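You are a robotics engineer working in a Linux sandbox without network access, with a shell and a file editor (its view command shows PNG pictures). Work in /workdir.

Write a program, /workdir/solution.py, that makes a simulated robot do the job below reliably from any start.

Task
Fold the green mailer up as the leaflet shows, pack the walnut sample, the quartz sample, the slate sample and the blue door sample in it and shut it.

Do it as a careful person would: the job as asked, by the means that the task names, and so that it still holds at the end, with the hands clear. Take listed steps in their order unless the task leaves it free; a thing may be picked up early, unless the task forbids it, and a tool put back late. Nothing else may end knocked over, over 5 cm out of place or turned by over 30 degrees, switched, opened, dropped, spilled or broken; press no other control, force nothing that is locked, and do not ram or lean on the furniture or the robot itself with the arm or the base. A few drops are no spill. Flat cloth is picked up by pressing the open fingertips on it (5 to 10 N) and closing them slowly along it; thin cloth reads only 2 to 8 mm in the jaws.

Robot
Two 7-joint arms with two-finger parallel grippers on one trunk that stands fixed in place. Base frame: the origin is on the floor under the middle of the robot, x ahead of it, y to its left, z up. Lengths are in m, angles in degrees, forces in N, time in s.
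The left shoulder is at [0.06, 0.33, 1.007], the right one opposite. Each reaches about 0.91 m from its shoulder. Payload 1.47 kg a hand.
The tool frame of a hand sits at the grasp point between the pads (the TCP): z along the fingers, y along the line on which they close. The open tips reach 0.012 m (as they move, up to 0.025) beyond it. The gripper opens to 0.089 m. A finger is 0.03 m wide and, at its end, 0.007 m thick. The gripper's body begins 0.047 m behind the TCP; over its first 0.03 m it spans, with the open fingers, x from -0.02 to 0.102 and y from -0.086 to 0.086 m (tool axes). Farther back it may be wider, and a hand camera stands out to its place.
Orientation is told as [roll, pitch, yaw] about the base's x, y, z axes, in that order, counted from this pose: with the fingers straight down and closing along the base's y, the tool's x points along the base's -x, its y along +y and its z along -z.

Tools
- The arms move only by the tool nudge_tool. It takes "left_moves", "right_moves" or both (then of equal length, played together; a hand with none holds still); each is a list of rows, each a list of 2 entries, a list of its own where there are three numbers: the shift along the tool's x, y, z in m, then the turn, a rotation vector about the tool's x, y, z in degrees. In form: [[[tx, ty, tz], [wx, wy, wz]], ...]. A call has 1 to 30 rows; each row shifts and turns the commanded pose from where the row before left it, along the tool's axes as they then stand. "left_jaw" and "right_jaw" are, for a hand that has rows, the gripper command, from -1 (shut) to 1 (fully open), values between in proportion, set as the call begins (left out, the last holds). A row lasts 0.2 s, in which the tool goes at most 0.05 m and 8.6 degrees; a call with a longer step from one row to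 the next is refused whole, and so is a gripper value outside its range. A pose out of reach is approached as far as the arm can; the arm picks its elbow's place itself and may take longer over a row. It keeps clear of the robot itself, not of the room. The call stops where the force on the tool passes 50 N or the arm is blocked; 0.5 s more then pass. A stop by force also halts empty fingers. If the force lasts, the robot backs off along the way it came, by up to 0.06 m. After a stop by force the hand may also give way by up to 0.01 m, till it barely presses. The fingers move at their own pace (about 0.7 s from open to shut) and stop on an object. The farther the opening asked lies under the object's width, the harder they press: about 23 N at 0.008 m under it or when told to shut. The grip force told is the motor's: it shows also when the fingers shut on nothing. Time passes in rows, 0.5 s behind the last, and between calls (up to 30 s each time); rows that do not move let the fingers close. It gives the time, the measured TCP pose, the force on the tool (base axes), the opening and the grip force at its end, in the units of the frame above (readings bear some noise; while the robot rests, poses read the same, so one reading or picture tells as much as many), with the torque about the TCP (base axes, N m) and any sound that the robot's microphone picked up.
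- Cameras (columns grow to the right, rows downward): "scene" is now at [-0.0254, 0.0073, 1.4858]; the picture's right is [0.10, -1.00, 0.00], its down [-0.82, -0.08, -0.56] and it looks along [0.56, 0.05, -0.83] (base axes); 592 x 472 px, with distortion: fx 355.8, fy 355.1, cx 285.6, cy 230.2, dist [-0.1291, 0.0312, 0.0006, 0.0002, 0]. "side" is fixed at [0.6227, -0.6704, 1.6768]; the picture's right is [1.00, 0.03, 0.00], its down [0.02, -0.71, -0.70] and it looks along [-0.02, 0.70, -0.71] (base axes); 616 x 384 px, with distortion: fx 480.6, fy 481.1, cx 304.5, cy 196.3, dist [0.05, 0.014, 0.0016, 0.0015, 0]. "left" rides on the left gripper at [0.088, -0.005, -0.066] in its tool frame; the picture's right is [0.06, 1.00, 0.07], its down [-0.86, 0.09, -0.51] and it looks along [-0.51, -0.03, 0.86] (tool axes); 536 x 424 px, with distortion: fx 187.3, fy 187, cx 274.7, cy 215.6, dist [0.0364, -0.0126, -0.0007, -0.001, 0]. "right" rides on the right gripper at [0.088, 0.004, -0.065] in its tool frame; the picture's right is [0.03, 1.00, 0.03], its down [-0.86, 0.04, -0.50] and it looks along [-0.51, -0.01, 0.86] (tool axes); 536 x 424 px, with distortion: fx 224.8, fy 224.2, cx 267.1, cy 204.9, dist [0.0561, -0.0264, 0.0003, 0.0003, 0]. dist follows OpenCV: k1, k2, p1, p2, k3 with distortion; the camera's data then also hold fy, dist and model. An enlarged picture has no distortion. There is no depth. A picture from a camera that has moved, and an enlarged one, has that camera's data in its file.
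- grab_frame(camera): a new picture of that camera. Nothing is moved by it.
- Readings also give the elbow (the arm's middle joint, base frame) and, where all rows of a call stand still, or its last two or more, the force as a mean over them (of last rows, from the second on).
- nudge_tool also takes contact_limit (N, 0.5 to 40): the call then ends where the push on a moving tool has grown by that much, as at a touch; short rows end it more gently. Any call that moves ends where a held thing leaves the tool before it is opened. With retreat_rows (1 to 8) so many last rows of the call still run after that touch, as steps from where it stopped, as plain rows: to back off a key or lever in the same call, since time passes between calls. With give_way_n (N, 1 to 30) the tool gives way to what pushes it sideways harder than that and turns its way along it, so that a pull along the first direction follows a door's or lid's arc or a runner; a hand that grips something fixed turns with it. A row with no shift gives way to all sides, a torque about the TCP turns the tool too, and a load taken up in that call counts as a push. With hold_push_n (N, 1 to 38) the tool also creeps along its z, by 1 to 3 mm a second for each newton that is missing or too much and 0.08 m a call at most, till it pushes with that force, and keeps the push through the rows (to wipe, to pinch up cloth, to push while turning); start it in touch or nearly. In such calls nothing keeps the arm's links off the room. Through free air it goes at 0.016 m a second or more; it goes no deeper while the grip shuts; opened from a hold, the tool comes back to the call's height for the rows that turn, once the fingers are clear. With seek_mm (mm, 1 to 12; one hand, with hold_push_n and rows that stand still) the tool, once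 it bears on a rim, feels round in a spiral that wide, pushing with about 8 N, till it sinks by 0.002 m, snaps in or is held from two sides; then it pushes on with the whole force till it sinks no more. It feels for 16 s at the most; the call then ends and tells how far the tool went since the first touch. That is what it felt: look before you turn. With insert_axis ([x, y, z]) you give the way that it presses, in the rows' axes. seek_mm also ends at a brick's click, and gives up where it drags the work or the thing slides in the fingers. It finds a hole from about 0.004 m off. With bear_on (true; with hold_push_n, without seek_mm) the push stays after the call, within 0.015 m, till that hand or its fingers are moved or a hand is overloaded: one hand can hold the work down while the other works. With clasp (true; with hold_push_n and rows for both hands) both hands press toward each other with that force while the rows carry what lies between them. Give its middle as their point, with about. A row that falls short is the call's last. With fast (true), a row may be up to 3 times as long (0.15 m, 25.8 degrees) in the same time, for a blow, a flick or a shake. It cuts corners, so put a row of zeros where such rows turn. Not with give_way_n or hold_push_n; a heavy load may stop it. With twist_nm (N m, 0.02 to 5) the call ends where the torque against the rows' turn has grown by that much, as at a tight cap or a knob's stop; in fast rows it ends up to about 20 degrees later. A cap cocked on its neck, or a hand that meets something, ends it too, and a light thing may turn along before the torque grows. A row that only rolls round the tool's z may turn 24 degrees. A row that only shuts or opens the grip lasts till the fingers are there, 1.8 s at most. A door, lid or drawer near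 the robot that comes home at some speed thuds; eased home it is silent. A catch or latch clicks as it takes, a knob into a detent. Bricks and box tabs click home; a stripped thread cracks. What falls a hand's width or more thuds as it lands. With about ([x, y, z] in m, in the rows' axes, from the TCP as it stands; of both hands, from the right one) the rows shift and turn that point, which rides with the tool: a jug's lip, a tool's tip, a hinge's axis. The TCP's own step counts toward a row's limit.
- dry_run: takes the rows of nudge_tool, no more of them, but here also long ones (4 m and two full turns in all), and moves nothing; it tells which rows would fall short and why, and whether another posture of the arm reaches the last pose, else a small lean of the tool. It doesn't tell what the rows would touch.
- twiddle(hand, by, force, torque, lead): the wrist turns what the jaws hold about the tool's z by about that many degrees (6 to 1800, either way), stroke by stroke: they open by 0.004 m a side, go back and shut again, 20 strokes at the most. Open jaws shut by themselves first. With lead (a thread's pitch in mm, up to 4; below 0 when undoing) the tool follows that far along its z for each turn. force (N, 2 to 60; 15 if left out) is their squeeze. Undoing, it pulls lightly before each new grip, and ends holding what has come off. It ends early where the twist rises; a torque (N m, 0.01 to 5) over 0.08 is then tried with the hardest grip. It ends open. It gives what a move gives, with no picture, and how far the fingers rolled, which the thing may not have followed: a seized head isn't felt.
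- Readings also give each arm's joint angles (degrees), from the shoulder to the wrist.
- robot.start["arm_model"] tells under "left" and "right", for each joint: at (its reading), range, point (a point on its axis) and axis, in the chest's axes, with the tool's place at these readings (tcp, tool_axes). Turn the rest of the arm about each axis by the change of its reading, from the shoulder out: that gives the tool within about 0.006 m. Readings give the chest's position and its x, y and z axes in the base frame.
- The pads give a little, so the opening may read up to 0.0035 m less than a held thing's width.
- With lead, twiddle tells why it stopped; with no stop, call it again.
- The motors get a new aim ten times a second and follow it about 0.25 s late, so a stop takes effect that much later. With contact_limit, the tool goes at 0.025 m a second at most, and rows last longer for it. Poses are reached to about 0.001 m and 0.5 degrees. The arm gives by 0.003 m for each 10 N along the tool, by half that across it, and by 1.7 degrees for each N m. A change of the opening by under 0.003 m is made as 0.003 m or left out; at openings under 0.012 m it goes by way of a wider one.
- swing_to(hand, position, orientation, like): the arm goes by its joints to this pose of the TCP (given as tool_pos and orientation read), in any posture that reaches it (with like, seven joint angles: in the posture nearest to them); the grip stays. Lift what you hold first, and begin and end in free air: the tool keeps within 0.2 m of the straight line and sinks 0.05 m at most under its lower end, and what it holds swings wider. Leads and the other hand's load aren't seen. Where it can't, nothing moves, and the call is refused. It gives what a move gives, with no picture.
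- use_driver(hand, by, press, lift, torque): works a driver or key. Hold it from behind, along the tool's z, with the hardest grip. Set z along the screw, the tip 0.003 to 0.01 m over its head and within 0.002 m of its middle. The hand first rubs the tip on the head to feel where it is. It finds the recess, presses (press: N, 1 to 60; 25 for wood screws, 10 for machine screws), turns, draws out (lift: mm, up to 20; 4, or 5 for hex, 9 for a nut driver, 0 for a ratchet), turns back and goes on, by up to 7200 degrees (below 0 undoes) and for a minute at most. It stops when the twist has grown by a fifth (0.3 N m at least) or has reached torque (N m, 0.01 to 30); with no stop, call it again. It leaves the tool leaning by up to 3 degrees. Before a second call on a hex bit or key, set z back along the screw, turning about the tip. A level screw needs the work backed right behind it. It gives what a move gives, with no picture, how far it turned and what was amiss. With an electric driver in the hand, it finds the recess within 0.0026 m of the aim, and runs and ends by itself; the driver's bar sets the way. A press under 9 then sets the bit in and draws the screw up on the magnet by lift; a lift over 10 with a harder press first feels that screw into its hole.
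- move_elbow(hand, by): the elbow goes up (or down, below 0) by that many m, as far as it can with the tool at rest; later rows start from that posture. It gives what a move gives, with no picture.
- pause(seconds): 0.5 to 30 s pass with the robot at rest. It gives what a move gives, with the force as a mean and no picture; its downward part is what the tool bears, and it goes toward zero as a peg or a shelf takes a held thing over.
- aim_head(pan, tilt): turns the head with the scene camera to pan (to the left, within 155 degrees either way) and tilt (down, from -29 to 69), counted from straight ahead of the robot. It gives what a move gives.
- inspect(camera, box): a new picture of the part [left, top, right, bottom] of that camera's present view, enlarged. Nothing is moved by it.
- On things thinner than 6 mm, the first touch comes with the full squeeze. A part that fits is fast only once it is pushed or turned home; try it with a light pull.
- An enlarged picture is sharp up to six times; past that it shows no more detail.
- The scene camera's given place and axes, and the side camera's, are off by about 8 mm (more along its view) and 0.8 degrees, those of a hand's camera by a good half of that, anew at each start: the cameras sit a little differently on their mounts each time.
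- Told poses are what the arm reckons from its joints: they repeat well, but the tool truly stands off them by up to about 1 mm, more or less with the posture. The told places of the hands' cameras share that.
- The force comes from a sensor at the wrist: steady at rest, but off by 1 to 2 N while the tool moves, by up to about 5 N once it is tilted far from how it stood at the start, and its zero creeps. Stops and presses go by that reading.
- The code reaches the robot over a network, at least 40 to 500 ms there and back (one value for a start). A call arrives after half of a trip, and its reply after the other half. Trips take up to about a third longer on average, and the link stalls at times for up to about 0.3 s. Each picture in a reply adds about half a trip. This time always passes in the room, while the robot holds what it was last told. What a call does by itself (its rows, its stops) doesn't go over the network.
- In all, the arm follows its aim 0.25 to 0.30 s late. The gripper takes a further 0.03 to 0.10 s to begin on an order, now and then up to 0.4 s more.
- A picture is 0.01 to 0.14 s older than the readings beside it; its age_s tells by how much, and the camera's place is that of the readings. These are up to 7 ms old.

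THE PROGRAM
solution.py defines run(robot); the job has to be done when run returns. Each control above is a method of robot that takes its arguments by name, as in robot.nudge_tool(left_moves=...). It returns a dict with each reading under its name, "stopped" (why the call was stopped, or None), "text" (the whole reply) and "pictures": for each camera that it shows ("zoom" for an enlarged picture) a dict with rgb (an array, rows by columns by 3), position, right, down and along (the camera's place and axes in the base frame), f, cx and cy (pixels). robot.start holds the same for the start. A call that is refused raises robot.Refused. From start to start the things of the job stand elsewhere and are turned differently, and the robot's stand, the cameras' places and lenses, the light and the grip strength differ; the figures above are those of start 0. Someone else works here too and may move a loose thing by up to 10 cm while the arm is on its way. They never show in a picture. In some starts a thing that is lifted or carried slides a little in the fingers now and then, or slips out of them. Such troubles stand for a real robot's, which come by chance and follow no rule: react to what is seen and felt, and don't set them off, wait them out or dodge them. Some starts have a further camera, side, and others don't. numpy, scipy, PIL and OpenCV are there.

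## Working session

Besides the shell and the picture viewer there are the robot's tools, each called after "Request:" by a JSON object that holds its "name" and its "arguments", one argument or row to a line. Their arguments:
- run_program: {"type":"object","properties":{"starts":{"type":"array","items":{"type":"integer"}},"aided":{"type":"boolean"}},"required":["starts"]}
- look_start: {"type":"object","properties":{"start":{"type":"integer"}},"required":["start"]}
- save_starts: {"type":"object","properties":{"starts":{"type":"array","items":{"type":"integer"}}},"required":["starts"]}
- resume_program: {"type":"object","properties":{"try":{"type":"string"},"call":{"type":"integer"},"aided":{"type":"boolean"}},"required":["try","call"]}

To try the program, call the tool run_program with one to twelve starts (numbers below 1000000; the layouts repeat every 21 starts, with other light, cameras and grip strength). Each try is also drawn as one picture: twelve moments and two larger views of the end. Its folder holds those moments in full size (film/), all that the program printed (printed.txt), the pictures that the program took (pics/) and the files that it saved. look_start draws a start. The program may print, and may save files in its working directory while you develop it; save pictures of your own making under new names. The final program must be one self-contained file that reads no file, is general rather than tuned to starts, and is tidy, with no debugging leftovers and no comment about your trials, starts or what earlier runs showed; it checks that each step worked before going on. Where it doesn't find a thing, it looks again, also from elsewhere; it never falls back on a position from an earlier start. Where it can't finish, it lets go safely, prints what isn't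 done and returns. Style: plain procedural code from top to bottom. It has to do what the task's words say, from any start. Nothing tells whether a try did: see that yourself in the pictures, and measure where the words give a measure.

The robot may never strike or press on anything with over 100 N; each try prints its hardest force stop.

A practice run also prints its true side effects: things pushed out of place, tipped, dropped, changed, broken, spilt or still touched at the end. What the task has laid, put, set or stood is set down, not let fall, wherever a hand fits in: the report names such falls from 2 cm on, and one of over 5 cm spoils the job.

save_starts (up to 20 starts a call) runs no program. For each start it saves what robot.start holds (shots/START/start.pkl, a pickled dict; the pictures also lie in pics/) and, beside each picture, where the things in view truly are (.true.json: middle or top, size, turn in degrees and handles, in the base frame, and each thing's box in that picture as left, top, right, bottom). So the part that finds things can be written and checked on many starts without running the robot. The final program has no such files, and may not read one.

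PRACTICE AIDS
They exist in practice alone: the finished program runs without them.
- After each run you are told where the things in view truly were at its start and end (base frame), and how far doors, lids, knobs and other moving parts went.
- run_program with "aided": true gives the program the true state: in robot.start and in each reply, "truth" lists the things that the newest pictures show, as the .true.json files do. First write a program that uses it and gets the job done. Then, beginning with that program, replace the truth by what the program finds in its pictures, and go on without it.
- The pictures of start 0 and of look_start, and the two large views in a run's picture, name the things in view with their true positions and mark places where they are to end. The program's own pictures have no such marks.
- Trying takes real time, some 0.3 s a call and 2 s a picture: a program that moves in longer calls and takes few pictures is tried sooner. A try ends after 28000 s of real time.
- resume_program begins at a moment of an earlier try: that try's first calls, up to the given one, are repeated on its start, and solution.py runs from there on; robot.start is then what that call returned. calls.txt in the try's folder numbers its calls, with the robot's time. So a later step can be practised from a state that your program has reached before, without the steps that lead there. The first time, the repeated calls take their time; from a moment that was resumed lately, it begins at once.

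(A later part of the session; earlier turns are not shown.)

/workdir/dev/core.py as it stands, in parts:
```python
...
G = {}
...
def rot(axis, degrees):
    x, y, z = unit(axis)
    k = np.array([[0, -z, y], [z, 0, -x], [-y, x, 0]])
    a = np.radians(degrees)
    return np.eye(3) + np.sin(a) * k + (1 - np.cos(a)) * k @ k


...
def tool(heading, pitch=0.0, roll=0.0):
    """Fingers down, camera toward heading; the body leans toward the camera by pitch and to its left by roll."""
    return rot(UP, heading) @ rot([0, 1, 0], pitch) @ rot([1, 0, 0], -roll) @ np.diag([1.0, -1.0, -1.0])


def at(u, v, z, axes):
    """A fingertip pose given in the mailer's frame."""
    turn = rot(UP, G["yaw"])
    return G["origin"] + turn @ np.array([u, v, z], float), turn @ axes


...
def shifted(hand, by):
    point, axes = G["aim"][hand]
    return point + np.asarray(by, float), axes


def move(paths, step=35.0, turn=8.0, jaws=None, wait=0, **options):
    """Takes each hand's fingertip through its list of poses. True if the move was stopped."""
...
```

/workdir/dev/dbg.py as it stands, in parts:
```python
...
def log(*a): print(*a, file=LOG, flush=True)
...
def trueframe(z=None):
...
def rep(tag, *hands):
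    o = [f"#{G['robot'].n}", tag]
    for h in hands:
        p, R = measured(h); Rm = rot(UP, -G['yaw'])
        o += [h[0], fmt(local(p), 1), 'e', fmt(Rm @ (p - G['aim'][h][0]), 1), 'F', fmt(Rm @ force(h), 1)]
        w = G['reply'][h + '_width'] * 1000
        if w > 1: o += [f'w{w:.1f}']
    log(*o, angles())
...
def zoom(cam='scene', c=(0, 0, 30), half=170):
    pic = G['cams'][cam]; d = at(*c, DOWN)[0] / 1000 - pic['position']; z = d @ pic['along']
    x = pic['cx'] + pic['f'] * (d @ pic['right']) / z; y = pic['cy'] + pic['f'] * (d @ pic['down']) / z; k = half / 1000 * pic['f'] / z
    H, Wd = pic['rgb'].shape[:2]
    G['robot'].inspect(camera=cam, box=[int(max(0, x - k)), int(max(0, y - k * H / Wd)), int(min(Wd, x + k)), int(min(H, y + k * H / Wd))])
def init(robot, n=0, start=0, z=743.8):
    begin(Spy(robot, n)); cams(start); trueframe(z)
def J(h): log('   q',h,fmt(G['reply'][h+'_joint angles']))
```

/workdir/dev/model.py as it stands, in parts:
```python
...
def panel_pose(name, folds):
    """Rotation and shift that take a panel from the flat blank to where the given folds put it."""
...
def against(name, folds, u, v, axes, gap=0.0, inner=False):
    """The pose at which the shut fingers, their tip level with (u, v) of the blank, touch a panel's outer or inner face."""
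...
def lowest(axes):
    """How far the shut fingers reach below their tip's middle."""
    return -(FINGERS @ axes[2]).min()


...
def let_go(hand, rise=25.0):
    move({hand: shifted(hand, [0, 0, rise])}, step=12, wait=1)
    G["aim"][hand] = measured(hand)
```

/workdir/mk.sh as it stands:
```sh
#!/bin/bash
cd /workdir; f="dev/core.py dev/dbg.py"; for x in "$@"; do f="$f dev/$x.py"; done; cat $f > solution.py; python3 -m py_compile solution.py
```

```bash
cd /workdir
cat > dev/x9.py <<'E'
def run(robot):
    init(robot,110); Z=G['origin'][2]
    def BE(e,gap=0):
        O=tool(180,np.interp(e,[50,130],[33,22]),np.interp(e,[10,90],[-5,18]))
        return against('left back ear',{'back':89,'left back ear':e},-95-30,51.4+lowest(O)+4,O,gap)
    O=tool(180,45); H=tool(0,25)
    move({'left':[BE(a) for a in (130,110,90,70)]+[at(-175,10,25,tool(180,20)),at(-260,0,30,O)]},step=15,wait=1); rep('rel','left')
    let_go('right'); trueframe()
    move({'right':[at(20,-5,90,H),at(45,-54,90,H),at(45,-54,35,H)]},jaws={'right':30})
    move({'right':at(45,-51.4,35,H)},jaws={'right':0},wait=3); rep('pinch','right'); J('right')
    def tilted(a,down=0):
        R=rot([0,1,0],a); p=R@(np.array([45,-51.4,35-down])-[98,0,0])+[98,0,0]; return at(*p,R@H)
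    move({'right':tilted(8),'left':at(-245,0,lowest(O)+3,O)},turn=3,wait=1); rep('tilt','right'); zoom('side',(-50,0,50),220)
    move({'left':at(-205,0,lowest(O)+3,O)},step=15); rep('under','left'); J('left')
    move({'right':tilted(0)},turn=3,wait=1); rep('down','right','left')
    move({'right':tilted(0,6)},turn=3,wait=1); rep('press','right','left'); zoom('side',(-50,0,50),220)
    def S(o,t,p,s=40,gap=0):
        f={'left outer':o,'left top':t,'left inner':t}
        O=tool(180,p); R,sh=panel_pose('left inner',f); c=R@[-163.1-s,0,0]+sh
        return at(*(c+15*O[:,0]),O)
    for A in (((10,5,45),(20,7,45)),((35,8,40),(50,8,35)),((65,8,25),(80,8,15)),((90,10,10),)):
        move({'left':[S(*a) for a in A]},step=10,wait=1); rep('S%d'%A[-1][0],'left','right')
    for A in (((90,20,10),(90,30,10)),((90,40,5),)):
        move({'left':[S(*a) for a in A]},step=10,wait=1); rep('T%d'%A[-1][1],'left')
    zoom('side',(-50,0,50),150); zoom('scene',(-50,0,50),150)
E
./mk.sh model x9
```

```text
(no output)
```

Request:
{"name": "resume_program", "arguments": {
  "try": "024_start0",
  "call": 110,
  "aided": true
}}

```text
start 0: the program ran to its end; ended at 247 s after 18 calls; force stops 0; side effects: sample mailer front is still touched; sample mailer left inner is still touched; picture: runs/027_start0/film.png
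truly, at the start (base frame, m): green mailer middle [0.51, 0.157, 0.746], turned -84.0 degrees; walnut sample middle [0.625, 0.413, 0.752], turned -129.0 degrees; green mailer inside top [0.514, 0.157, 0.747], turned -84.0 degrees; quartz sample middle [0.732, -0.159, 0.752], turned -62.0 degrees; slate sample middle [0.794, -0.055, 0.752], turned 124.0 degrees; blue door sample middle [0.599, 0.499, 0.752], turned 50.0 degrees; green mailer left inner wall middle [0.491, 0.347, 0.746], turned to 0.0 degrees (shut 90.0, open 0.0); green mailer left wall top middle [0.494, 0.316, 0.746], turned to -0.0 degrees (shut 90.0, open 0.0); green mailer left outer wall middle [0.497, 0.284, 0.746], turned to -0.0 degrees (shut 90.0, open 0.0); green mailer left back ear middle [0.577, 0.281, 0.746], turned to 0.0 degrees (shut 90.0, open 0.0); green mailer left front ear middle [0.42, 0.266, 0.746], turned to -0.0 degrees (shut 90.0, open 0.0); green mailer left lid wing middle [0.658, 0.28, 0.746], turned to 0.0 degrees (shut 90.0, open 0.0); green mailer back wall middle [0.59, 0.165, 0.746], turned to -0.0 degrees (shut 90.0, open 0.0); green mailer front wall middle [0.43, 0.149, 0.746], turned to -0.0 degrees (shut 90.0, open 0.0); green mailer lid middle [0.669, 0.173, 0.746], turned to -0.0 degrees (shut 90.0, open 0.0)
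truly, at the end (base frame, m): green mailer middle [0.532, -0.003, 0.746], turned -91.0 degrees; walnut sample middle [0.625, 0.413, 0.752], turned -129.0 degrees; green mailer inside top [0.536, -0.003, 0.747], turned -91.0 degrees; quartz sample middle [0.619, -0.4, 0.752], turned 0.0 degrees; slate sample middle [0.54, -0.429, 0.752], turned 90.0 degrees; blue door sample middle [0.599, 0.499, 0.752], turned 50.0 degrees; green mailer left inner wall middle [0.533, 0.062, 0.814], turned to 20.2 degrees (shut 90.0, open 0.0); green mailer left wall top middle [0.533, 0.092, 0.806], turned to 55.0 degrees (shut 90.0, open 0.0); green mailer front wall middle [0.48, -0.002, 0.774], turned to 90.0 degrees (shut 90.0, open 0.0); green mailer right front ear middle [0.476, -0.119, 0.773], turned to -7.5 degrees (shut 90.0, open 0.0); green mailer left outer wall middle [0.533, 0.095, 0.775], turned to 90.3 degrees (shut 90.0, open 0.0); green mailer left back ear middle [0.568, 0.091, 0.777], turned to 90.7 degrees (shut 90.0, open 0.0); green mailer left front ear middle [0.504, 0.093, 0.773], turned to 89.8 degrees (shut 90.0, open 0.0); green mailer left lid wing middle [0.604, 0.104, 0.852], turned to 0.4 degrees (shut 90.0, open 0.0); green mailer lid middle [0.603, -0.004, 0.852], turned to 0.9 degrees (shut 90.0, open 0.0); green mailer right outer wall middle [0.53, -0.13, 0.746], turned to 0.9 degrees (shut 90.0, open 0.0)
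truly, parts that move: green mailer left inner wall turns from 90 (shut) to 0 (open) degrees: 0 at the start, 0 to 20.4 on the way, 20.2 at the end; green mailer left wall top turns from 90 (shut) to 0 (open) degrees: -0 at the start, -0 to 55 on the way, 55 at the end; green mailer left outer wall turns from 90 (shut) to 0 (open) degrees: -0 at the start, -0 to 90.4 on the way, 90.3 at the end; green mailer left back ear turns from 90 (shut) to 0 (open) degrees: 0 at the start, 0 to 137.8 on the way, 90.7 at the end; green mailer left front ear turns from 90 (shut) to 0 (open) degrees: -0 at the start, -0 to 121.8 on the way, 89.8 at the end; green mailer left lid wing turns from 90 (shut) to 0 (open) degrees: 0 at the start, 0 to 0.4 on the way, 0.4 at the end; green mailer back wall turns from 90 (shut) to 0 (open) degrees: -0 at the start, -0 to 86.2 on the way, 79 at the end; green mailer front wall turns from 90 (shut) to 0 (open) degrees: -0 at the start, -0 to 90.3 on the way, 90 at the end
```

```bash
cd /workdir; ./lg
```

```text
#111 rel l -259.3,-0.6,31.1 e 0.7,-0.6,1.1 F 0.2,-0.1,0.0 B=82 F=84 Lbe=78 Lfe=80 lid=1 Rbe=-7 Rfe=-7 |0,-0,-0
#114 pinch r 45.4,-52.2,34.8 e 0.4,-0.8,-0.2 F -0.5,0.1,0.2 w2.8 B=81 F=90 Rbe=-7 Rfe=-7 |1,-1,1
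   q right 65,21,-39,128,62,40,69
#115 tilt r 50.7,-51.5,42.5 e 0.3,-0.1,0.4 F -0.2,0.9,1.2 w2.8 B=81 F=90 Rbe=-7 Rfe=-8 Rout=7 Rtop=1 |2,-0,1 tilt 8
#117 under l -204.4,-0.3,14.5 e 0.6,-0.3,0.9 F -0.3,-0.0,0.2 B=81 F=90 Lbe=78 Lfe=80 Lout=1 Rbe=-7 Rfe=-8 Rout=7 Rtop=1 |2,-0,1 tilt 8
   q left -14,28,12,122,55,50,42
#118 down r 45.4,-51.3,34.9 e 0.4,0.1,-0.1 F 0.2,-0.1,0.8 w2.8 l -204.5,-0.3,14.1 e 0.5,-0.3,0.5 F -0.2,0.1,0.3 B=81 F=90 Lbe=78 Lfe=80 Lin=6 Lout=14 Ltop=7 Rbe=-7 Rfe=-8 Rtop=1 |1,-0,-0
#119 press r 45.0,-50.4,34.2 e -0.0,1.0,5.2 F 1.4,-3.1,11.7 w3.2 l -204.5,-0.3,14.4 e 0.5,-0.3,0.8 F -0.2,0.1,0.4 B=81 F=90 Lbe=78 Lfe=80 Lin=7 Lout=14 Ltop=8 Rbe=-7 Rfe=-8 Rtop=1 |1,1,-0
#121 S20 l -202.8,-0.1,35.8 e 0.6,-0.1,0.8 F -0.1,-0.2,-0.3 r 44.9,-50.4,34.2 e -0.1,1.0,5.2 F 1.4,-3.1,10.6 w3.2 B=81 F=90 Lbe=78 Lfe=80 Lin=9 Lout=20 Ltop=10 Rbe=-7 Rfe=-8 Rtop=1 |1,1,-0
#122 S50 l -168.1,-0.2,80.0 e 1.0,-0.2,0.9 F -0.3,-0.3,0.0 r 44.8,-49.9,34.2 e -0.2,1.5,5.2 F 0.6,-2.0,10.5 w3.2 B=80 F=90 Lbe=78 Lfe=86 Lin=7 Lout=51 Ltop=8 Rfe=-8 Rtop=1 |1,2,-0
#123 S80 l -119.4,0.1,102.3 e 1.0,0.1,0.8 F -0.7,-0.7,0.4 r 44.8,-49.8,34.2 e -0.2,1.6,5.2 F 0.5,-2.1,10.5 w3.2 B=79 F=90 Lbe=87 Lfe=89 Lin=6 Lout=81 Ltop=7 Rfe=-8 Rtop=1 |1,2,-0
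#124 S90 l -98.4,-0.3,102.3 e 1.2,-0.3,0.6 F -1.4,-0.1,0.2 r 44.8,-49.8,34.2 e -0.2,1.6,5.2 F 0.6,-1.3,9.5 w3.2 B=79 F=90 Lbe=90 Lfe=90 Lin=9 Lout=90 Ltop=10 Rfe=-8 |1,2,-0
#125 T30 l -74.2,0.2,85.5 e 1.5,0.2,1.4 F 0.2,-0.6,2.6 B=79 F=90 Lbe=90 Lfe=90 Lin=13 Lout=90 Ltop=43 Rfe=-8 |1,2,-0
#126 T40 l -69.1,0.2,72.9 e 0.5,0.2,1.1 F -0.6,-0.2,2.5 B=79 F=90 Lbe=90 Lfe=90 Lin=20 Lout=90 Ltop=55 Rfe=-8 |1,2,-0
```

View /tmp/m.png

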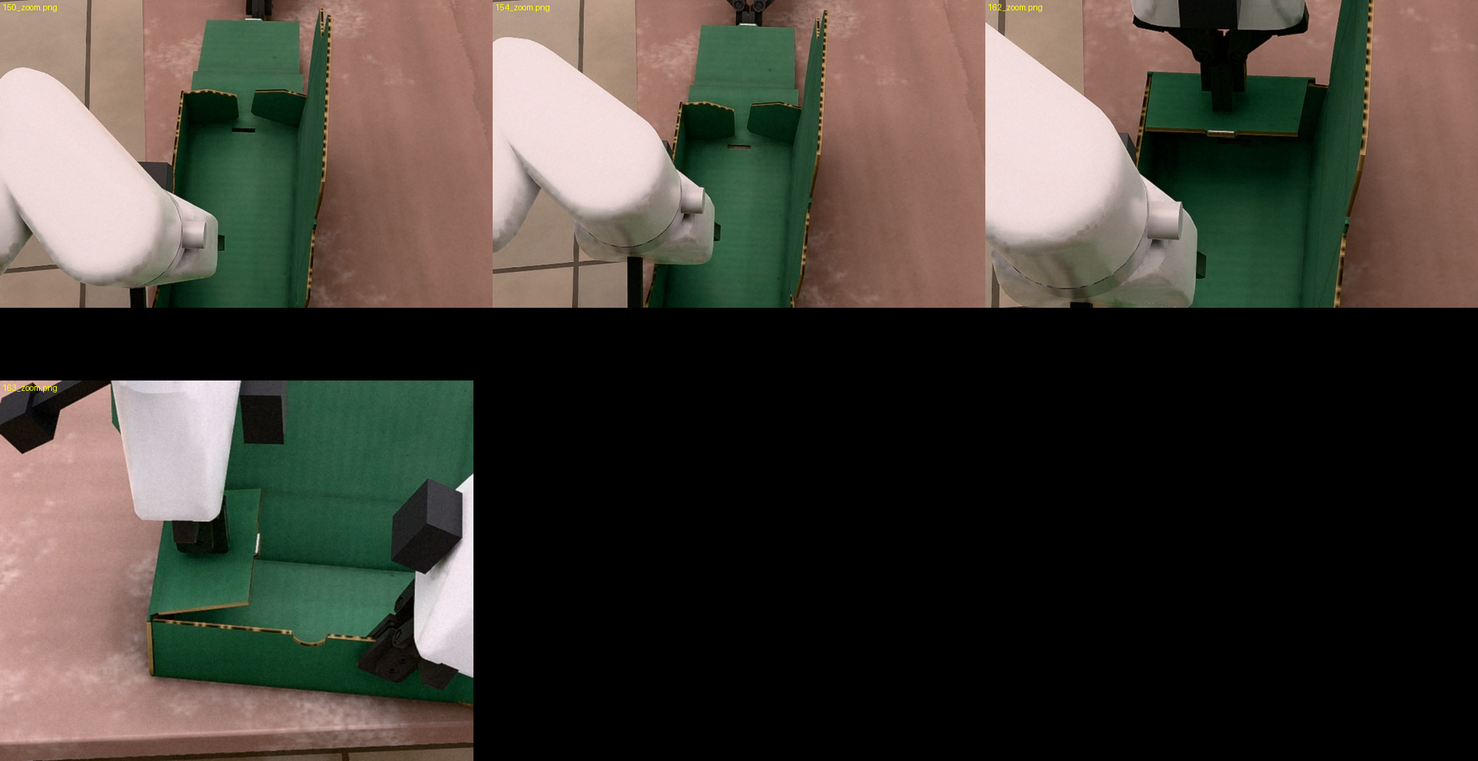

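```bash
cd /workdir
cat > dev/x10.py <<'E'
def run(robot):
    init(robot,126); 
    def C(u,z,p=0):
        O=tool(180,p); return at(*(np.array([u,0,z])-15*O[:,0]),O)
    for P in ([(-70,66,3),(-55,62,0)],[(-55,52)],[(-57,42)],[(-62,32)],[(-68,24)],[(-74,20)],[(-80,18)],[(-85,18)],[(-89,18)],[(-92,18)]):
        move({'left':[C(*p) for p in P]},step=6,wait=1); rep('R%s'%(P[-1],),'left')
        if P[-1][0] in (-62,-74,-85,-92): zoom('scene',(-70,0,30),100)
    move({'left':[C(-80,18),C(-50,18)]},step=6,wait=1); rep('rel','left')
    zoom('side',(-50,0,50),150); zoom('scene',(-50,0,50),150)
E
./mk.sh model x10
```

```text
(no output)
```

Request:
{"name": "resume_program", "arguments": {
  "try": "027_start0",
  "call": 126,
  "aided": true
}}

```text
start 0: the program ran to its end; ended at 265 s after 17 calls; force stops 0; side effects: sample mailer front is still touched; picture: runs/028_start0/film.png
truly, at the start (base frame, m): green mailer middle [0.51, 0.157, 0.746], turned -84.0 degrees; walnut sample middle [0.625, 0.413, 0.752], turned -129.0 degrees; green mailer inside top [0.514, 0.157, 0.747], turned -84.0 degrees; quartz sample middle [0.732, -0.159, 0.752], turned -62.0 degrees; slate sample middle [0.794, -0.055, 0.752], turned 124.0 degrees; blue door sample middle [0.599, 0.499, 0.752], turned 50.0 degrees; green mailer left inner wall middle [0.491, 0.347, 0.746], turned to 0.0 degrees (shut 90.0, open 0.0); green mailer left wall top middle [0.494, 0.316, 0.746], turned to -0.0 degrees (shut 90.0, open 0.0); green mailer left outer wall middle [0.497, 0.284, 0.746], turned to -0.0 degrees (shut 90.0, open 0.0); green mailer left back ear middle [0.577, 0.281, 0.746], turned to 0.0 degrees (shut 90.0, open 0.0); green mailer left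 front ear middle [0.42, 0.266, 0.746], turned to -0.0 degrees (shut 90.0, open 0.0); green mailer left lid wing middle [0.658, 0.28, 0.746], turned to 0.0 degrees (shut 90.0, open 0.0); green mailer back wall middle [0.59, 0.165, 0.746], turned to -0.0 degrees (shut 90.0, open 0.0); green mailer front wall middle [0.43, 0.149, 0.746], turned to -0.0 degrees (shut 90.0, open 0.0); green mailer lid middle [0.669, 0.173, 0.746], turned to -0.0 degrees (shut 90.0, open 0.0)
truly, at the end (base frame, m): green mailer middle [0.532, 0.0, 0.746], turned -90.0 degrees; walnut sample middle [0.625, 0.413, 0.752], turned -129.0 degrees; green mailer inside top [0.536, 0.0, 0.747], turned -90.0 degrees; quartz sample middle [0.619, -0.4, 0.752], turned 0.0 degrees; slate sample middle [0.54, -0.429, 0.752], turned 90.0 degrees; blue door sample middle [0.599, 0.499, 0.752], turned 50.0 degrees; green mailer front wall middle [0.48, 0.0, 0.774], turned to 89.6 degrees (shut 90.0, open 0.0); green mailer back wall middle [0.588, 0.0, 0.774], turned to 80.9 degrees (shut 90.0, open 0.0); green mailer right front ear middle [0.476, -0.117, 0.773], turned to -7.5 degrees (shut 90.0, open 0.0); green mailer left front ear middle [0.503, 0.097, 0.773], turned to 85.9 degrees (shut 90.0, open 0.0); green mailer left back ear middle [0.566, 0.099, 0.776], turned to 79.1 degrees (shut 90.0, open 0.0); green mailer left inner wall middle [0.532, 0.11, 0.811], turned to 55.2 degrees (shut 90.0, open 0.0); green mailer left outer wall middle [0.532, 0.117, 0.768], turned to 50.9 degrees (shut 90.0, open 0.0); green mailer lid middle [0.6, 0.0, 0.852], turned to 0.9 degrees (shut 90.0, open 0.0); green mailer left wall top middle [0.533, 0.135, 0.794], turned to 44.1 degrees (shut 90.0, open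 0.0); green mailer right outer wall middle [0.531, -0.127, 0.746], turned to 0.9 degrees (shut 90.0, open 0.0)
truly, parts that move: green mailer left inner wall turns from 90 (shut) to 0 (open) degrees: 0 at the start, 0 to 100.3 on the way, 55.2 at the end; green mailer left wall top turns from 90 (shut) to 0 (open) degrees: -0 at the start, -0 to 78.6 on the way, 44.1 at the end; green mailer left outer wall turns from 90 (shut) to 0 (open) degrees: -0 at the start, -0 to 90.4 on the way, 50.9 at the end; green mailer left back ear turns from 90 (shut) to 0 (open) degrees: 0 at the start, 0 to 137.8 on the way, 79.1 at the end; green mailer left front ear turns from 90 (shut) to 0 (open) degrees: -0 at the start, -0 to 121.8 on the way, 85.9 at the end; green mailer left lid wing turns from 90 (shut) to 0 (open) degrees: 0 at the start, 0 to 0.4 on the way, 0.4 at the end; green mailer back wall turns from 90 (shut) to 0 (open) degrees: -0 at the start, -0 to 86.2 on the way, 80.9 at the end; green mailer front wall turns from 90 (shut) to 0 (open) degrees: -0 at the start, -0 to 90.3 on the way, 89.6 at the end
```

```bash
cd /workdir; ./lg
```

```text
#127 R(-55, 62, 0) l -39.6,-0.6,61.2 e 0.4,-0.6,-0.8 F -0.5,-1.2,2.0 B=80 F=90 Lbe=92 Lfe=90 Lin=29 Lout=90 Ltop=64 Rfe=-8 |0,0,-0
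#128 R(-55, 52) l -39.9,-0.1,52.1 e 0.1,-0.1,0.1 F 0.2,0.1,2.1 B=80 F=90 Lbe=93 Lfe=90 Lin=36 Lout=90 Ltop=70 Rfe=-8 |0,0,-0
#129 R(-57, 42) l -40.9,-0.2,41.8 e 1.1,-0.2,-0.2 F 0.6,-0.8,2.4 B=80 F=90 Lbe=93 Lfe=90 Lin=46 Lout=90 Ltop=75 Rfe=-8 |0,0,-0
#130 R(-62, 32) l -46.4,-0.1,31.8 e 0.6,-0.1,-0.2 F 0.7,0.0,2.4 B=80 F=90 Lbe=91 Lfe=89 Lin=57 Lout=89 Ltop=78 Rfe=-8 |0,0,-0
#132 R(-68, 24) l -52.1,-0.1,23.2 e 0.9,-0.1,-0.8 F 1.8,0.6,1.0 B=80 F=90 Lbe=89 Lfe=89 Lin=70 Lout=88 Ltop=78 Rfe=-8 |0,0,-0
#133 R(-74, 20) l -58.3,-0.0,19.4 e 0.7,-0.0,-0.6 F 1.8,0.0,0.4 B=81 F=90 Lbe=89 Lfe=89 Lin=80 Lout=89 Ltop=78 Rfe=-8 |0,0,-0
#135 R(-80, 18) l -63.7,-0.6,17.3 e 1.3,-0.6,-0.7 F 1.9,-1.3,0.4 B=81 F=90 Lbe=89 Lfe=89 Lin=87 Lout=89 Ltop=78 Rfe=-8 |0,0,-0
#136 R(-85, 18) l -68.3,-0.2,17.4 e 1.7,-0.2,-0.6 F 2.9,-1.0,-0.4 B=81 F=90 Lbe=89 Lfe=89 Lin=94 Lout=89 Ltop=76 Rfe=-8 |-1,0,-0
#138 R(-89, 18) l -70.6,-0.5,17.4 e 3.4,-0.5,-0.6 F 4.7,-1.0,-0.3 B=81 F=90 Lbe=89 Lfe=89 Lin=97 Lout=89 Ltop=75 Rfe=-8 |-2,0,1
#139 R(-92, 18) l -73.1,-0.5,17.5 e 3.9,-0.5,-0.5 F 5.7,-1.4,-0.1 B=81 F=90 Lbe=89 Lfe=89 Lin=100 Lout=89 Ltop=73 Rfe=-8 |-3,0,1
#141 rel l -34.6,-0.2,17.4 e 0.4,-0.2,-0.6 F 0.2,-0.4,0.1 B=81 F=90 Lbe=79 Lfe=86 Lin=55 Lout=51 Ltop=44 Rfe=-8 |-3,0,1
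```

View /tmp/m.png

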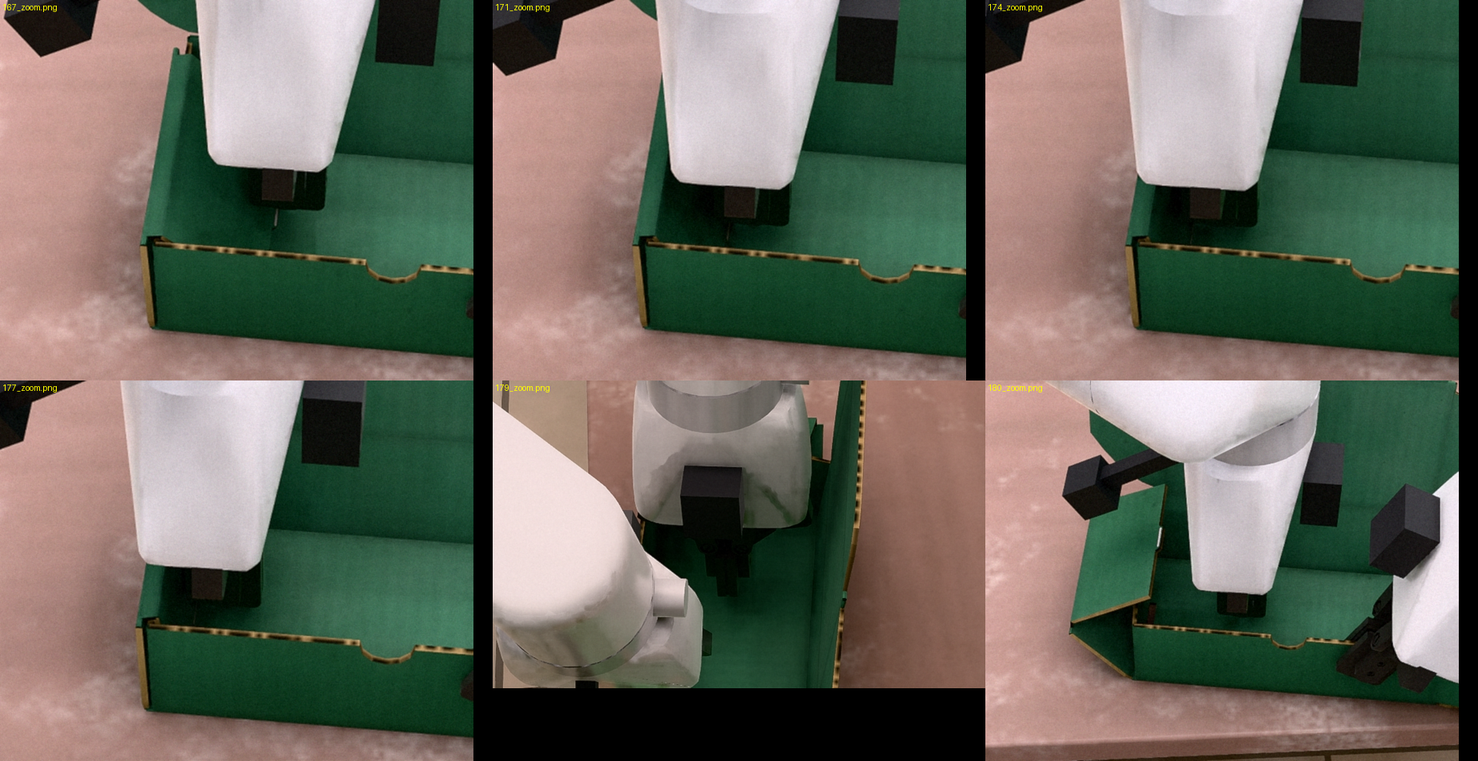

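```bash
cd /workdir; cat > dev/x10.py <<'E'
def run(robot):
    init(robot,126); 
    move({'right':shifted('right',[0,0,-6])},wait=1); rep('press','right')
    def C(u,z,p=0,v=-26):
        O=tool(180,p); return at(*(np.array([u,v,z])-15*O[:,0]),O)
    move({'left':[C(*p) for p in [(-70,66,3,-10),(-55,62,0,-20),(-55,52),(-57,42),(-62,32),(-68,24),(-74,19),(-80,16)]]},step=10,wait=1); rep('R','left','right')
    for u in range(-86,-108,-3):
        move({'left':C(u,15)},step=6,wait=1); rep('R%s'%u,'left','right')
        if 'click' in G['reply']['text'].lower(): log(G['reply']['text'][-300:], [k for k in G['reply']]); break
    zoom('scene',(-70,0,30),100)
    move({'left':[C(-80,18),C(-50,18)]},step=6,wait=1); rep('rel','left','right')
    zoom('side',(-50,0,50),150); zoom('scene',(-50,0,50),150)
E
./mk.sh model x10
```

```text
(no output)
```

Request:
{"name": "resume_program", "arguments": {
  "try": "027_start0",
  "call": 126,
  "aided": true
}}

```text
start 0: the program ran to its end; ended at 265 s after 14 calls; force stops 0; side effects: sample mailer front is still touched; picture: runs/029_start0/film.png
truly, at the start (base frame, m): green mailer middle [0.51, 0.157, 0.746], turned -84.0 degrees; walnut sample middle [0.625, 0.413, 0.752], turned -129.0 degrees; green mailer inside top [0.514, 0.157, 0.747], turned -84.0 degrees; quartz sample middle [0.732, -0.159, 0.752], turned -62.0 degrees; slate sample middle [0.794, -0.055, 0.752], turned 124.0 degrees; blue door sample middle [0.599, 0.499, 0.752], turned 50.0 degrees; green mailer left inner wall middle [0.491, 0.347, 0.746], turned to 0.0 degrees (shut 90.0, open 0.0); green mailer left wall top middle [0.494, 0.316, 0.746], turned to -0.0 degrees (shut 90.0, open 0.0); green mailer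 left outer wall middle [0.497, 0.284, 0.746], turned to -0.0 degrees (shut 90.0, open 0.0); green mailer left back ear middle [0.577, 0.281, 0.746], turned to 0.0 degrees (shut 90.0, open 0.0); green mailer left front ear middle [0.42, 0.266, 0.746], turned to -0.0 degrees (shut 90.0, open 0.0); green mailer left lid wing middle [0.658, 0.28, 0.746], turned to 0.0 degrees (shut 90.0, open 0.0); green mailer back wall middle [0.59, 0.165, 0.746], turned to -0.0 degrees (shut 90.0, open 0.0); green mailer front wall middle [0.43, 0.149, 0.746], turned to -0.0 degrees (shut 90.0, open 0.0); green mailer lid middle [0.669, 0.173, 0.746], turned to -0.0 degrees (shut 90.0, open 0.0)
truly, at the end (base frame, m): green mailer middle [0.533, 0.005, 0.746], turned -90.0 degrees; walnut sample middle [0.625, 0.413, 0.752], turned -129.0 degrees; green mailer inside top [0.537, 0.005, 0.747], turned -90.0 degrees; quartz sample middle [0.619, -0.4, 0.752], turned 0.0 degrees; slate sample middle [0.54, -0.429, 0.752], turned 90.0 degrees; blue door sample middle [0.599, 0.499, 0.752], turned 50.0 degrees; green mailer front wall middle [0.481, 0.005, 0.774], turned to 89.3 degrees (shut 90.0, open 0.0); green mailer right front ear middle [0.478, -0.112, 0.773], turned to -7.5 degrees (shut 90.0, open 0.0); green mailer left front ear middle [0.503, 0.102, 0.773], turned to 85.7 degrees (shut 90.0, open 0.0); green mailer back wall middle [0.589, 0.005, 0.774], turned to 81.1 degrees (shut 90.0, open 0.0); green mailer left inner wall middle [0.533, 0.114, 0.809], turned to 66.0 degrees (shut 90.0, open 0.0); green mailer left back ear middle [0.567, 0.104, 0.776], turned to 79.3 degrees (shut 90.0, open 0.0); green mailer left outer wall middle [0.533, 0.122, 0.768], turned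 to 51.2 degrees (shut 90.0, open 0.0); green mailer right outer wall middle [0.533, -0.122, 0.746], turned to 0.9 degrees (shut 90.0, open 0.0); green mailer left wall top middle [0.533, 0.14, 0.794], turned to 39.6 degrees (shut 90.0, open 0.0); green mailer lid middle [0.6, 0.005, 0.852], turned to 0.9 degrees (shut 90.0, open 0.0)
truly, parts that move: green mailer left inner wall turns from 90 (shut) to 0 (open) degrees: 0 at the start, 0 to 112.3 on the way, 66 at the end; green mailer left wall top turns from 90 (shut) to 0 (open) degrees: -0 at the start, -0 to 73.8 on the way, 39.6 at the end; green mailer left outer wall turns from 90 (shut) to 0 (open) degrees: -0 at the start, -0 to 90.4 on the way, 51.2 at the end; green mailer left back ear turns from 90 (shut) to 0 (open) degrees: 0 at the start, 0 to 90.9 on the way, 79.3 at the end; green mailer left front ear turns from 90 (shut) to 0 (open) degrees: -0 at the start, -0 to 89.8 on the way, 85.7 at the end; green mailer left lid wing turns from 90 (shut) to 0 (open) degrees: 0 at the start, 0 to 0.4 on the way, 0.4 at the end; green mailer back wall turns from 90 (shut) to 0 (open) degrees: -0 at the start, -0 to 81.1 on the way, 81.1 at the end; green mailer front wall turns from 90 (shut) to 0 (open) degrees: -0 at the start, -0 to 90.6 on the way, 89.3 at the end
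```

```bash
cd /workdir; ./lg 600
```

```text
#127 press r 44.1,-50.6,33.9 e -0.1,0.4,6.0 F 3.5,-4.7,21.9 w3.2 F=90 Lbe=91 Lfe=90 Lin=20 Lout=90 Ltop=55 Rfe=-8 |0,0,-0
#128 R l -64.1,-26.4,15.3 e 0.9,-0.4,-0.7 F 1.8,-0.4,2.0 r 44.0,-50.6,34.0 e -0.2,0.4,6.2 F 3.7,-5.3,22.0 w3.2 B=80 F=91 Lbe=89 Lfe=89 Lin=92 Lout=89 Ltop=74 Rfe=-8 |0,0,-0
#129 R-86 l -69.7,-26.6,14.0 e 1.3,-0.6,-1.0 F 2.8,-0.9,-0.4 r 44.0,-50.6,34.0 e -0.2,0.4,6.2 F 3.5,-5.3,22.0 w3.2 B=80 F=91 Lbe=89 Lfe=89 Lin=100 Lout=89 Ltop=73 Rfe=-8 |-1,0,-0
#130 R-89 l -71.5,-26.1,14.3 e 2.5,-0.1,-0.7 F 3.9,-0.6,-0.6 r 43.4,-50.3,34.0 e -0.8,0.7,6.2 F 2.7,-4.5,21.3 w3.2 B=80 F=91 Lbe=90 Lfe=89 Lin=103 Lout=90 Ltop=71 Rfe=-8 |-1,0,-0
#131 R-92 l -74.0,-26.0,14.6 e 3.0,0.0,-0.4 F 4.5,-0.4,-0.6 r 42.6,-49.9,34.0 e -1.6,1.1,6.2 F 1.2,-3.1,20.2 w3.2 B=80 F=90 Lbe=90 Lfe=90 Lin=106 Lout=90 Ltop=70 Rfe=-8 |-2,0,-0
#132 R-95 l -77.2,-26.2,14.4 e 2.8,-0.2,-0.6 F 5.4,-0.2,-0.6 r 42.2,-49.7,34.0 e -2.0,1.2,6.2 F 0.6,-2.7,19.8 w3.2 B=80 F=90 Lbe=90 Lfe=90 Lin=110 Lout=90 Ltop=69 Rfe=-8 |-2,1,1
#133 R-98 l -78.5,-26.5,14.5 e 4.5,-0.5,-0.5 F 8.1,-0.1,-1.2 r 40.9,-49.7,33.8 e -3.3,1.3,6.0 F -1.2,-1.8,19.5 w2.8 B=81 F=90 Lbe=90 Lfe=90 Lin=112 Lout=90 Ltop=68 Rfe=-8 |-4,1,1
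#134 R-101 l -79.6,-26.8,14.8 e 6.4,-0.8,-0.2 F 9.4,0.2,-0.2 r 40.1,-49.6,33.8 e -4.2,1.4,5.9 F -2.4,-1.1,18.4 w2.8 B=81 F=90 Lbe=90 Lfe=90 Lin=112 Lout=90 Ltop=68 Rfe=-8 |-5,1,1
#135 R-104 l -81.2,-27.0,14.7 e 7.8,-1.0,-0.3 F 11.4,-0.7,-0.4 r 38.5,-49.4,34.0 e -5.8,1.5,6.1 F -4.8,0.3,17.3 w2.8 B=81 F=90 Lbe=90 Lfe=90 Lin=112 Lout=90 Ltop=68 Rfe=-8 |-6,1,1 tilt 1
#136 R-107 l -83.3,-27.6,14.8 e 8.7,-1.6,-0.2 F 13.5,-0.2,-1.0 r 36.6,-49.7,33.8 e -7.6,1.2,5.9 F -7.7,0.8,16.5 w3.2 B=81 F=90 Lbe=90 Lfe=90 Lin=112 Lout=90 Ltop=68 Rfe=-8 |-8,1,1 tilt 1
#138 rel l -34.3,-26.3,16.9 e 0.7,-0.3,-1.1 F 0.0,-0.6,0.1 r 36.7,-49.8,33.7 e -7.5,1.2,5.8 F -7.0,0.6,16.6 w3.2 B=81 F=89 Lbe=79 Lfe=86 Lin=66 Lout=51 Ltop=40 Rfe=-8 |-8,1,1
```

```bash
cd /workdir; cat > dev/x10.py <<'E'
def run(robot):
    init(robot,126); 
    move({'right':shifted('right',[0,0,-4])},wait=1); rep('press','right')
    def C(u,z,p=0,v=-26):
        O=tool(180,p); return at(*(np.array([u,v,z])-15*O[:,0]),O)
    move({'left':[C(*p) for p in [(-70,66,3,-10),(-55,62,0,-20),(-55,52),(-57,42),(-62,32),(-70,27),(-80,26,-4),(-90,26,-4)]]},step=10,wait=1); rep('R','left','right')
    for u,z in ((-94,25),(-98,24),(-101,22),(-103,19),(-103,16),(-103,13),(-103,10)):
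        move({'left':C(u,z,-4)},step=6,wait=1); rep('R%s,%s'%(u,z),'left')
        if 'click' in G['reply']['text'].lower(): log(G['reply']['text'][-300:], [k for k in G['reply']]); break
    zoom('scene',(-70,0,30),100)
    move({'left':[C(-88,z,-4)]},step=3,wait=1); rep('rel','left','right')
    move({'left':[C(-80,18),C(-50,18)]},step=6,wait=1); rep('rel','left','right')
    zoom('side',(-80,0,30),80); zoom('scene',(-50,0,50),150)
E
./mk.sh model x10
```

```text
(no output)
```

Request:
{"name": "resume_program", "arguments": {
  "try": "027_start0",
  "call": 126,
  "aided": true
}}

```text
start 0: the program ran to its end; ended at 265 s after 14 calls; force stops 0; side effects: sample mailer front is still touched; picture: runs/030_start0/film.png
truly, at the start (base frame, m): green mailer middle [0.51, 0.157, 0.746], turned -84.0 degrees; walnut sample middle [0.625, 0.413, 0.752], turned -129.0 degrees; green mailer inside top [0.514, 0.157, 0.747], turned -84.0 degrees; quartz sample middle [0.732, -0.159, 0.752], turned -62.0 degrees; slate sample middle [0.794, -0.055, 0.752], turned 124.0 degrees; blue door sample middle [0.599, 0.499, 0.752], turned 50.0 degrees; green mailer left inner wall middle [0.491, 0.347, 0.746], turned to 0.0 degrees (shut 90.0, open 0.0); green mailer left wall top middle [0.494, 0.316, 0.746], turned to -0.0 degrees (shut 90.0, open 0.0); green mailer left outer wall middle [0.497, 0.284, 0.746], turned to -0.0 degrees (shut 90.0, open 0.0); green mailer left back ear middle [0.577, 0.281, 0.746], turned to 0.0 degrees (shut 90.0, open 0.0); green mailer left front ear middle [0.42, 0.266, 0.746], turned to -0.0 degrees (shut 90.0, open 0.0); green mailer left lid wing middle [0.658, 0.28, 0.746], turned to 0.0 degrees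 (shut 90.0, open 0.0); green mailer back wall middle [0.59, 0.165, 0.746], turned to -0.0 degrees (shut 90.0, open 0.0); green mailer front wall middle [0.43, 0.149, 0.746], turned to -0.0 degrees (shut 90.0, open 0.0); green mailer lid middle [0.669, 0.173, 0.746], turned to -0.0 degrees (shut 90.0, open 0.0)
truly, at the end (base frame, m): green mailer middle [0.533, 0.002, 0.746], turned -90.0 degrees; walnut sample middle [0.625, 0.413, 0.752], turned -129.0 degrees; green mailer inside top [0.537, 0.002, 0.747], turned -90.0 degrees; quartz sample middle [0.619, -0.4, 0.752], turned 0.0 degrees; slate sample middle [0.54, -0.429, 0.752], turned 90.0 degrees; blue door sample middle [0.599, 0.499, 0.752], turned 50.0 degrees; green mailer front wall middle [0.481, 0.002, 0.774], turned to 89.5 degrees (shut 90.0, open 0.0); green mailer left front ear middle [0.504, 0.098, 0.773], turned to 85.9 degrees (shut 90.0, open 0.0); green mailer right front ear middle [0.477, -0.115, 0.773], turned to -7.5 degrees (shut 90.0, open 0.0); green mailer left inner wall middle [0.533, 0.111, 0.81], turned to 64.4 degrees (shut 90.0, open 0.0); green mailer back wall middle [0.589, 0.001, 0.774], turned to 81.0 degrees (shut 90.0, open 0.0); green mailer left outer wall middle [0.533, 0.118, 0.768], turned to 51.1 degrees (shut 90.0, open 0.0); green mailer left back ear middle [0.567, 0.101, 0.776], turned to 79.2 degrees (shut 90.0, open 0.0); green mailer right outer wall middle [0.532, -0.126, 0.746], turned to 0.8 degrees (shut 90.0, open 0.0); green mailer left wall top middle [0.533, 0.136, 0.794], turned to 39.1 degrees (shut 90.0, open 0.0); green mailer lid middle [0.6, 0.001, 0.852], turned to 0.9 degrees (shut 90.0, open 0.0)
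truly, parts that move: green mailer left inner wall turns from 90 (shut) to 0 (open) degrees: 0 at the start, 0 to 110.3 on the way, 64.4 at the end; green mailer left wall top turns from 90 (shut) to 0 (open) degrees: -0 at the start, -0 to 73.4 on the way, 39.1 at the end; green mailer left outer wall turns from 90 (shut) to 0 (open) degrees: -0 at the start, -0 to 90.3 on the way, 51.1 at the end; green mailer left back ear turns from 90 (shut) to 0 (open) degrees: 0 at the start, 0 to 90.9 on the way, 79.2 at the end; green mailer left front ear turns from 90 (shut) to 0 (open) degrees: -0 at the start, -0 to 89.8 on the way, 85.9 at the end; green mailer left lid wing turns from 90 (shut) to 0 (open) degrees: 0 at the start, 0 to 0.4 on the way, 0.4 at the end; green mailer back wall turns from 90 (shut) to 0 (open) degrees: -0 at the start, -0 to 81 on the way, 81 at the end; green mailer front wall turns from 90 (shut) to 0 (open) degrees: -0 at the start, -0 to 90.3 on the way, 89.5 at the end
```

```bash
cd /workdir; ./lg 600
```

```text
#127 press r 44.2,-50.8,33.9 e -0.0,0.2,4.0 F 2.6,-3.6,18.1 w3.2 F=90 Lbe=91 Lfe=90 Lin=20 Lout=90 Ltop=55 Rfe=-8 |0,0,-0
#128 R l -72.5,-26.6,23.5 e 2.6,-0.6,-1.5 F 4.5,-0.0,-0.8 r 42.5,-50.3,34.0 e -1.7,0.6,4.2 F 0.3,-2.0,16.2 w3.2 B=80 F=90 Lbe=89 Lfe=89 Lin=99 Lout=89 Ltop=73 Rfe=-8 |-2,0,-0
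#129 R-94,25 l -74.6,-26.9,23.6 e 4.4,-0.9,-0.3 F 6.5,-0.0,-0.5 B=80 F=90 Lbe=90 Lfe=89 Lin=103 Lout=89 Ltop=71 Rfe=-8 |-3,0,1
#130 R-98,24 l -76.3,-26.7,23.5 e 6.8,-0.7,0.6 F 9.0,-1.5,2.2 B=80 F=90 Lbe=90 Lfe=89 Lin=106 Lout=90 Ltop=70 Rfe=-8 |-4,0,1
#131 R-101,22 l -78.3,-26.7,23.4 e 7.8,-0.7,2.5 F 10.2,-1.8,3.7 B=80 F=90 Lbe=90 Lfe=90 Lin=109 Lout=90 Ltop=70 Rfe=-8 |-4,0,1
#132 R-103,19 l -79.5,-26.0,21.6 e 8.5,-0.0,3.7 F 10.7,-0.6,6.2 B=80 F=90 Lbe=90 Lfe=90 Lin=110 Lout=90 Ltop=70 Rfe=-8 |-4,0,1
#133 R-103,16 l -79.7,-25.8,18.9 e 8.3,0.2,4.0 F 10.3,-0.6,6.0 B=81 F=90 Lbe=90 Lfe=90 Lin=110 Lout=90 Ltop=70 Rfe=-8 |-5,0,1
#134 R-103,13 l -79.9,-25.4,15.7 e 8.2,0.6,3.8 F 10.1,-1.0,6.0 B=81 F=90 Lbe=90 Lfe=90 Lin=110 Lout=90 Ltop=70 Rfe=-8 |-5,0,1
#135 R-103,10 l -80.0,-25.6,12.3 e 8.1,0.4,3.4 F 9.5,-0.2,5.3 B=81 F=90 Lbe=90 Lfe=90 Lin=110 Lout=90 Ltop=70 Rfe=-8 |-5,0,1
#137 rel l -72.4,-26.1,8.7 e 0.7,-0.1,-0.3 F 0.5,0.3,2.0 r 39.7,-50.5,33.8 e -4.5,0.5,4.0 F -3.3,-0.4,14.5 w2.8 B=81 F=90 Lbe=89 Lfe=89 Lin=105 Lout=89 Ltop=67 Rfe=-8 |-5,0,1
#138 rel l -34.5,-26.2,16.7 e 0.5,-0.2,-1.3 F 0.0,-0.4,0.2 r 39.8,-50.4,33.7 e -4.4,0.6,3.9 F -3.1,-0.7,14.3 w2.8 B=81 F=90 Lbe=79 Lfe=86 Lin=64 Lout=51 Ltop=39 Rfe=-8 |-5,0,1
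```

```bash
cd /workdir
cat > dev/x10.py <<'E'
def run(robot):
    init(robot,126); 
    move({'right':shifted('right',[0,0,-4])},wait=1); rep('press','right')
    w=56
    def C(u,z,v=-16,r=25,y=14,p=-4):
        O=tool(180+y,p,r); ys=-np.sign(O[1,1])
        return at(*(np.array([u,v,z])-O@[15,ys*(w/2+2.4),-(54.3-np.sqrt(55**2-(w/2-9)**2))]),O)
    move({'left':[G['aim']['left']]},jaws={'left':w},wait=2)
    move({'left':[C(*p) for p in [(-70,68,-26,10,5,2),(-57,62)]]},step=10,wait=1); rep('R','left','right'); J('left')
    move({'left':[C(*p) for p in [(-58,52),(-62,44),(-70,40),(-80,39)]]},step=10,wait=1); rep('R','left','right')
    zoom('side',(-80,0,30),100)
    for u,z in ((-88,39),(-94,39),(-99,39),(-103,39),(-103,36),(-103,33),(-103,30),(-103,27),(-103,24),(-103,21)):
        move({'left':C(u,z)},step=6,wait=1); rep('R%s,%s'%(u,z),'left')
        if 'click' in G['reply']['text'].lower(): log(G['reply']['text'][-300:], [k for k in G['reply']]); break
    zoom('scene',(-70,0,30),100); zoom('side',(-80,0,30),100);  zoom('side',(-90,0,5),35); J('left')
    move({'left':[C(-88,z),C(-88,39)]},step=3,wait=1); rep('rel','left','right')
    move({'left':[C(-80,40),C(-50,45)]},step=6,wait=1); rep('rel','left','right')
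    zoom('side',(-80,0,30),80); zoom('scene',(-50,0,50),150)
E
./mk.sh model x10
```

```text
(no output)
```

Request:
{"name": "resume_program", "arguments": {
  "try": "027_start0",
  "call": 126,
  "aided": true
}}

```text
start 0: the program ran to its end; ended at 274 s after 22 calls; force stops 0; side effects: sample mailer front is still touched; picture: runs/031_start0/film.png
truly, at the start (base frame, m): green mailer middle [0.51, 0.157, 0.746], turned -84.0 degrees; walnut sample middle [0.625, 0.413, 0.752], turned -129.0 degrees; green mailer inside top [0.514, 0.157, 0.747], turned -84.0 degrees; quartz sample middle [0.732, -0.159, 0.752], turned -62.0 degrees; slate sample middle [0.794, -0.055, 0.752], turned 124.0 degrees; blue door sample middle [0.599, 0.499, 0.752], turned 50.0 degrees; green mailer left inner wall middle [0.491, 0.347, 0.746], turned to 0.0 degrees (shut 90.0, open 0.0); green mailer left wall top middle [0.494, 0.316, 0.746], turned to -0.0 degrees (shut 90.0, open 0.0); green mailer left outer wall middle [0.497, 0.284, 0.746], turned to -0.0 degrees (shut 90.0, open 0.0); green mailer left back ear middle [0.577, 0.281, 0.746], turned to 0.0 degrees (shut 90.0, open 0.0); green mailer left front ear middle [0.42, 0.266, 0.746], turned to -0.0 degrees (shut 90.0, open 0.0); green mailer left lid wing middle [0.658, 0.28, 0.746], turned to 0.0 degrees (shut 90.0, open 0.0); green mailer back wall middle [0.59, 0.165, 0.746], turned to -0.0 degrees (shut 90.0, open 0.0); green mailer front wall middle [0.43, 0.149, 0.746], turned to -0.0 degrees (shut 90.0, open 0.0); green mailer lid middle [0.669, 0.173, 0.746], turned to -0.0 degrees (shut 90.0, open 0.0)
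truly, at the end (base frame, m): green mailer middle [0.532, 0.001, 0.746], turned -90.0 degrees; walnut sample middle [0.625, 0.413, 0.752], turned -129.0 degrees; green mailer inside top [0.536, 0.001, 0.747], turned -90.0 degrees; quartz sample middle [0.619, -0.4, 0.752], turned 0.0 degrees; slate sample middle [0.54, -0.429, 0.752], turned 90.0 degrees; blue door sample middle [0.599, 0.499, 0.752], turned 50.0 degrees; green mailer front wall middle [0.48, 0.001, 0.774], turned to 89.4 degrees (shut 90.0, open 0.0); green mailer left wall top middle [0.533, 0.096, 0.805], turned to 72.4 degrees (shut 90.0, open 0.0); green mailer right front ear middle [0.476, -0.116, 0.773], turned to -7.5 degrees (shut 90.0, open 0.0); green mailer left inner wall middle [0.533, 0.092, 0.777], turned to 106.6 degrees (shut 90.0, open 0.0); green mailer back wall middle [0.588, 0.0, 0.774], turned to 81.9 degrees (shut 90.0, open 0.0); green mailer lid middle [0.598, 0.0, 0.853], turned to 0.8 degrees (shut 90.0, open 0.0); green mailer left outer wall middle [0.533, 0.099, 0.775], turned to 89.8 degrees (shut 90.0, open 0.0); green mailer left back ear middle [0.566, 0.095, 0.776], turned to 89.4 degrees (shut 90.0, open 0.0); green mailer left front ear middle [0.503, 0.096, 0.773], turned to 89.5 degrees (shut 90.0, open 0.0); green mailer left lid wing middle [0.599, 0.108, 0.853], turned to 0.4 degrees (shut 90.0, open 0.0)
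truly, parts that move: green mailer left inner wall turns from 90 (shut) to 0 (open) degrees: 0 at the start, 0 to 109.4 on the way, 106.6 at the end; green mailer left wall top turns from 90 (shut) to 0 (open) degrees: -0 at the start, -0 to 74.8 on the way, 72.4 at the end; green mailer left outer wall turns from 90 (shut) to 0 (open) degrees: -0 at the start, -0 to 90.3 on the way, 89.8 at the end; green mailer left back ear turns from 90 (shut) to 0 (open) degrees: 0 at the start, 0 to 95.3 on the way, 89.4 at the end; green mailer left front ear turns from 90 (shut) to 0 (open) degrees: -0 at the start, -0 to 89.8 on the way, 89.5 at the end; green mailer left lid wing turns from 90 (shut) to 0 (open) degrees: 0 at the start, 0 to 0.4 on the way, 0.4 at the end; green mailer back wall turns from 90 (shut) to 0 (open) degrees: -0 at the start, -0 to 81.9 on the way, 81.9 at the end; green mailer front wall turns from 90 (shut) to 0 (open) degrees: -0 at the start, -0 to 90.3 on the way, 89.4 at the end
```

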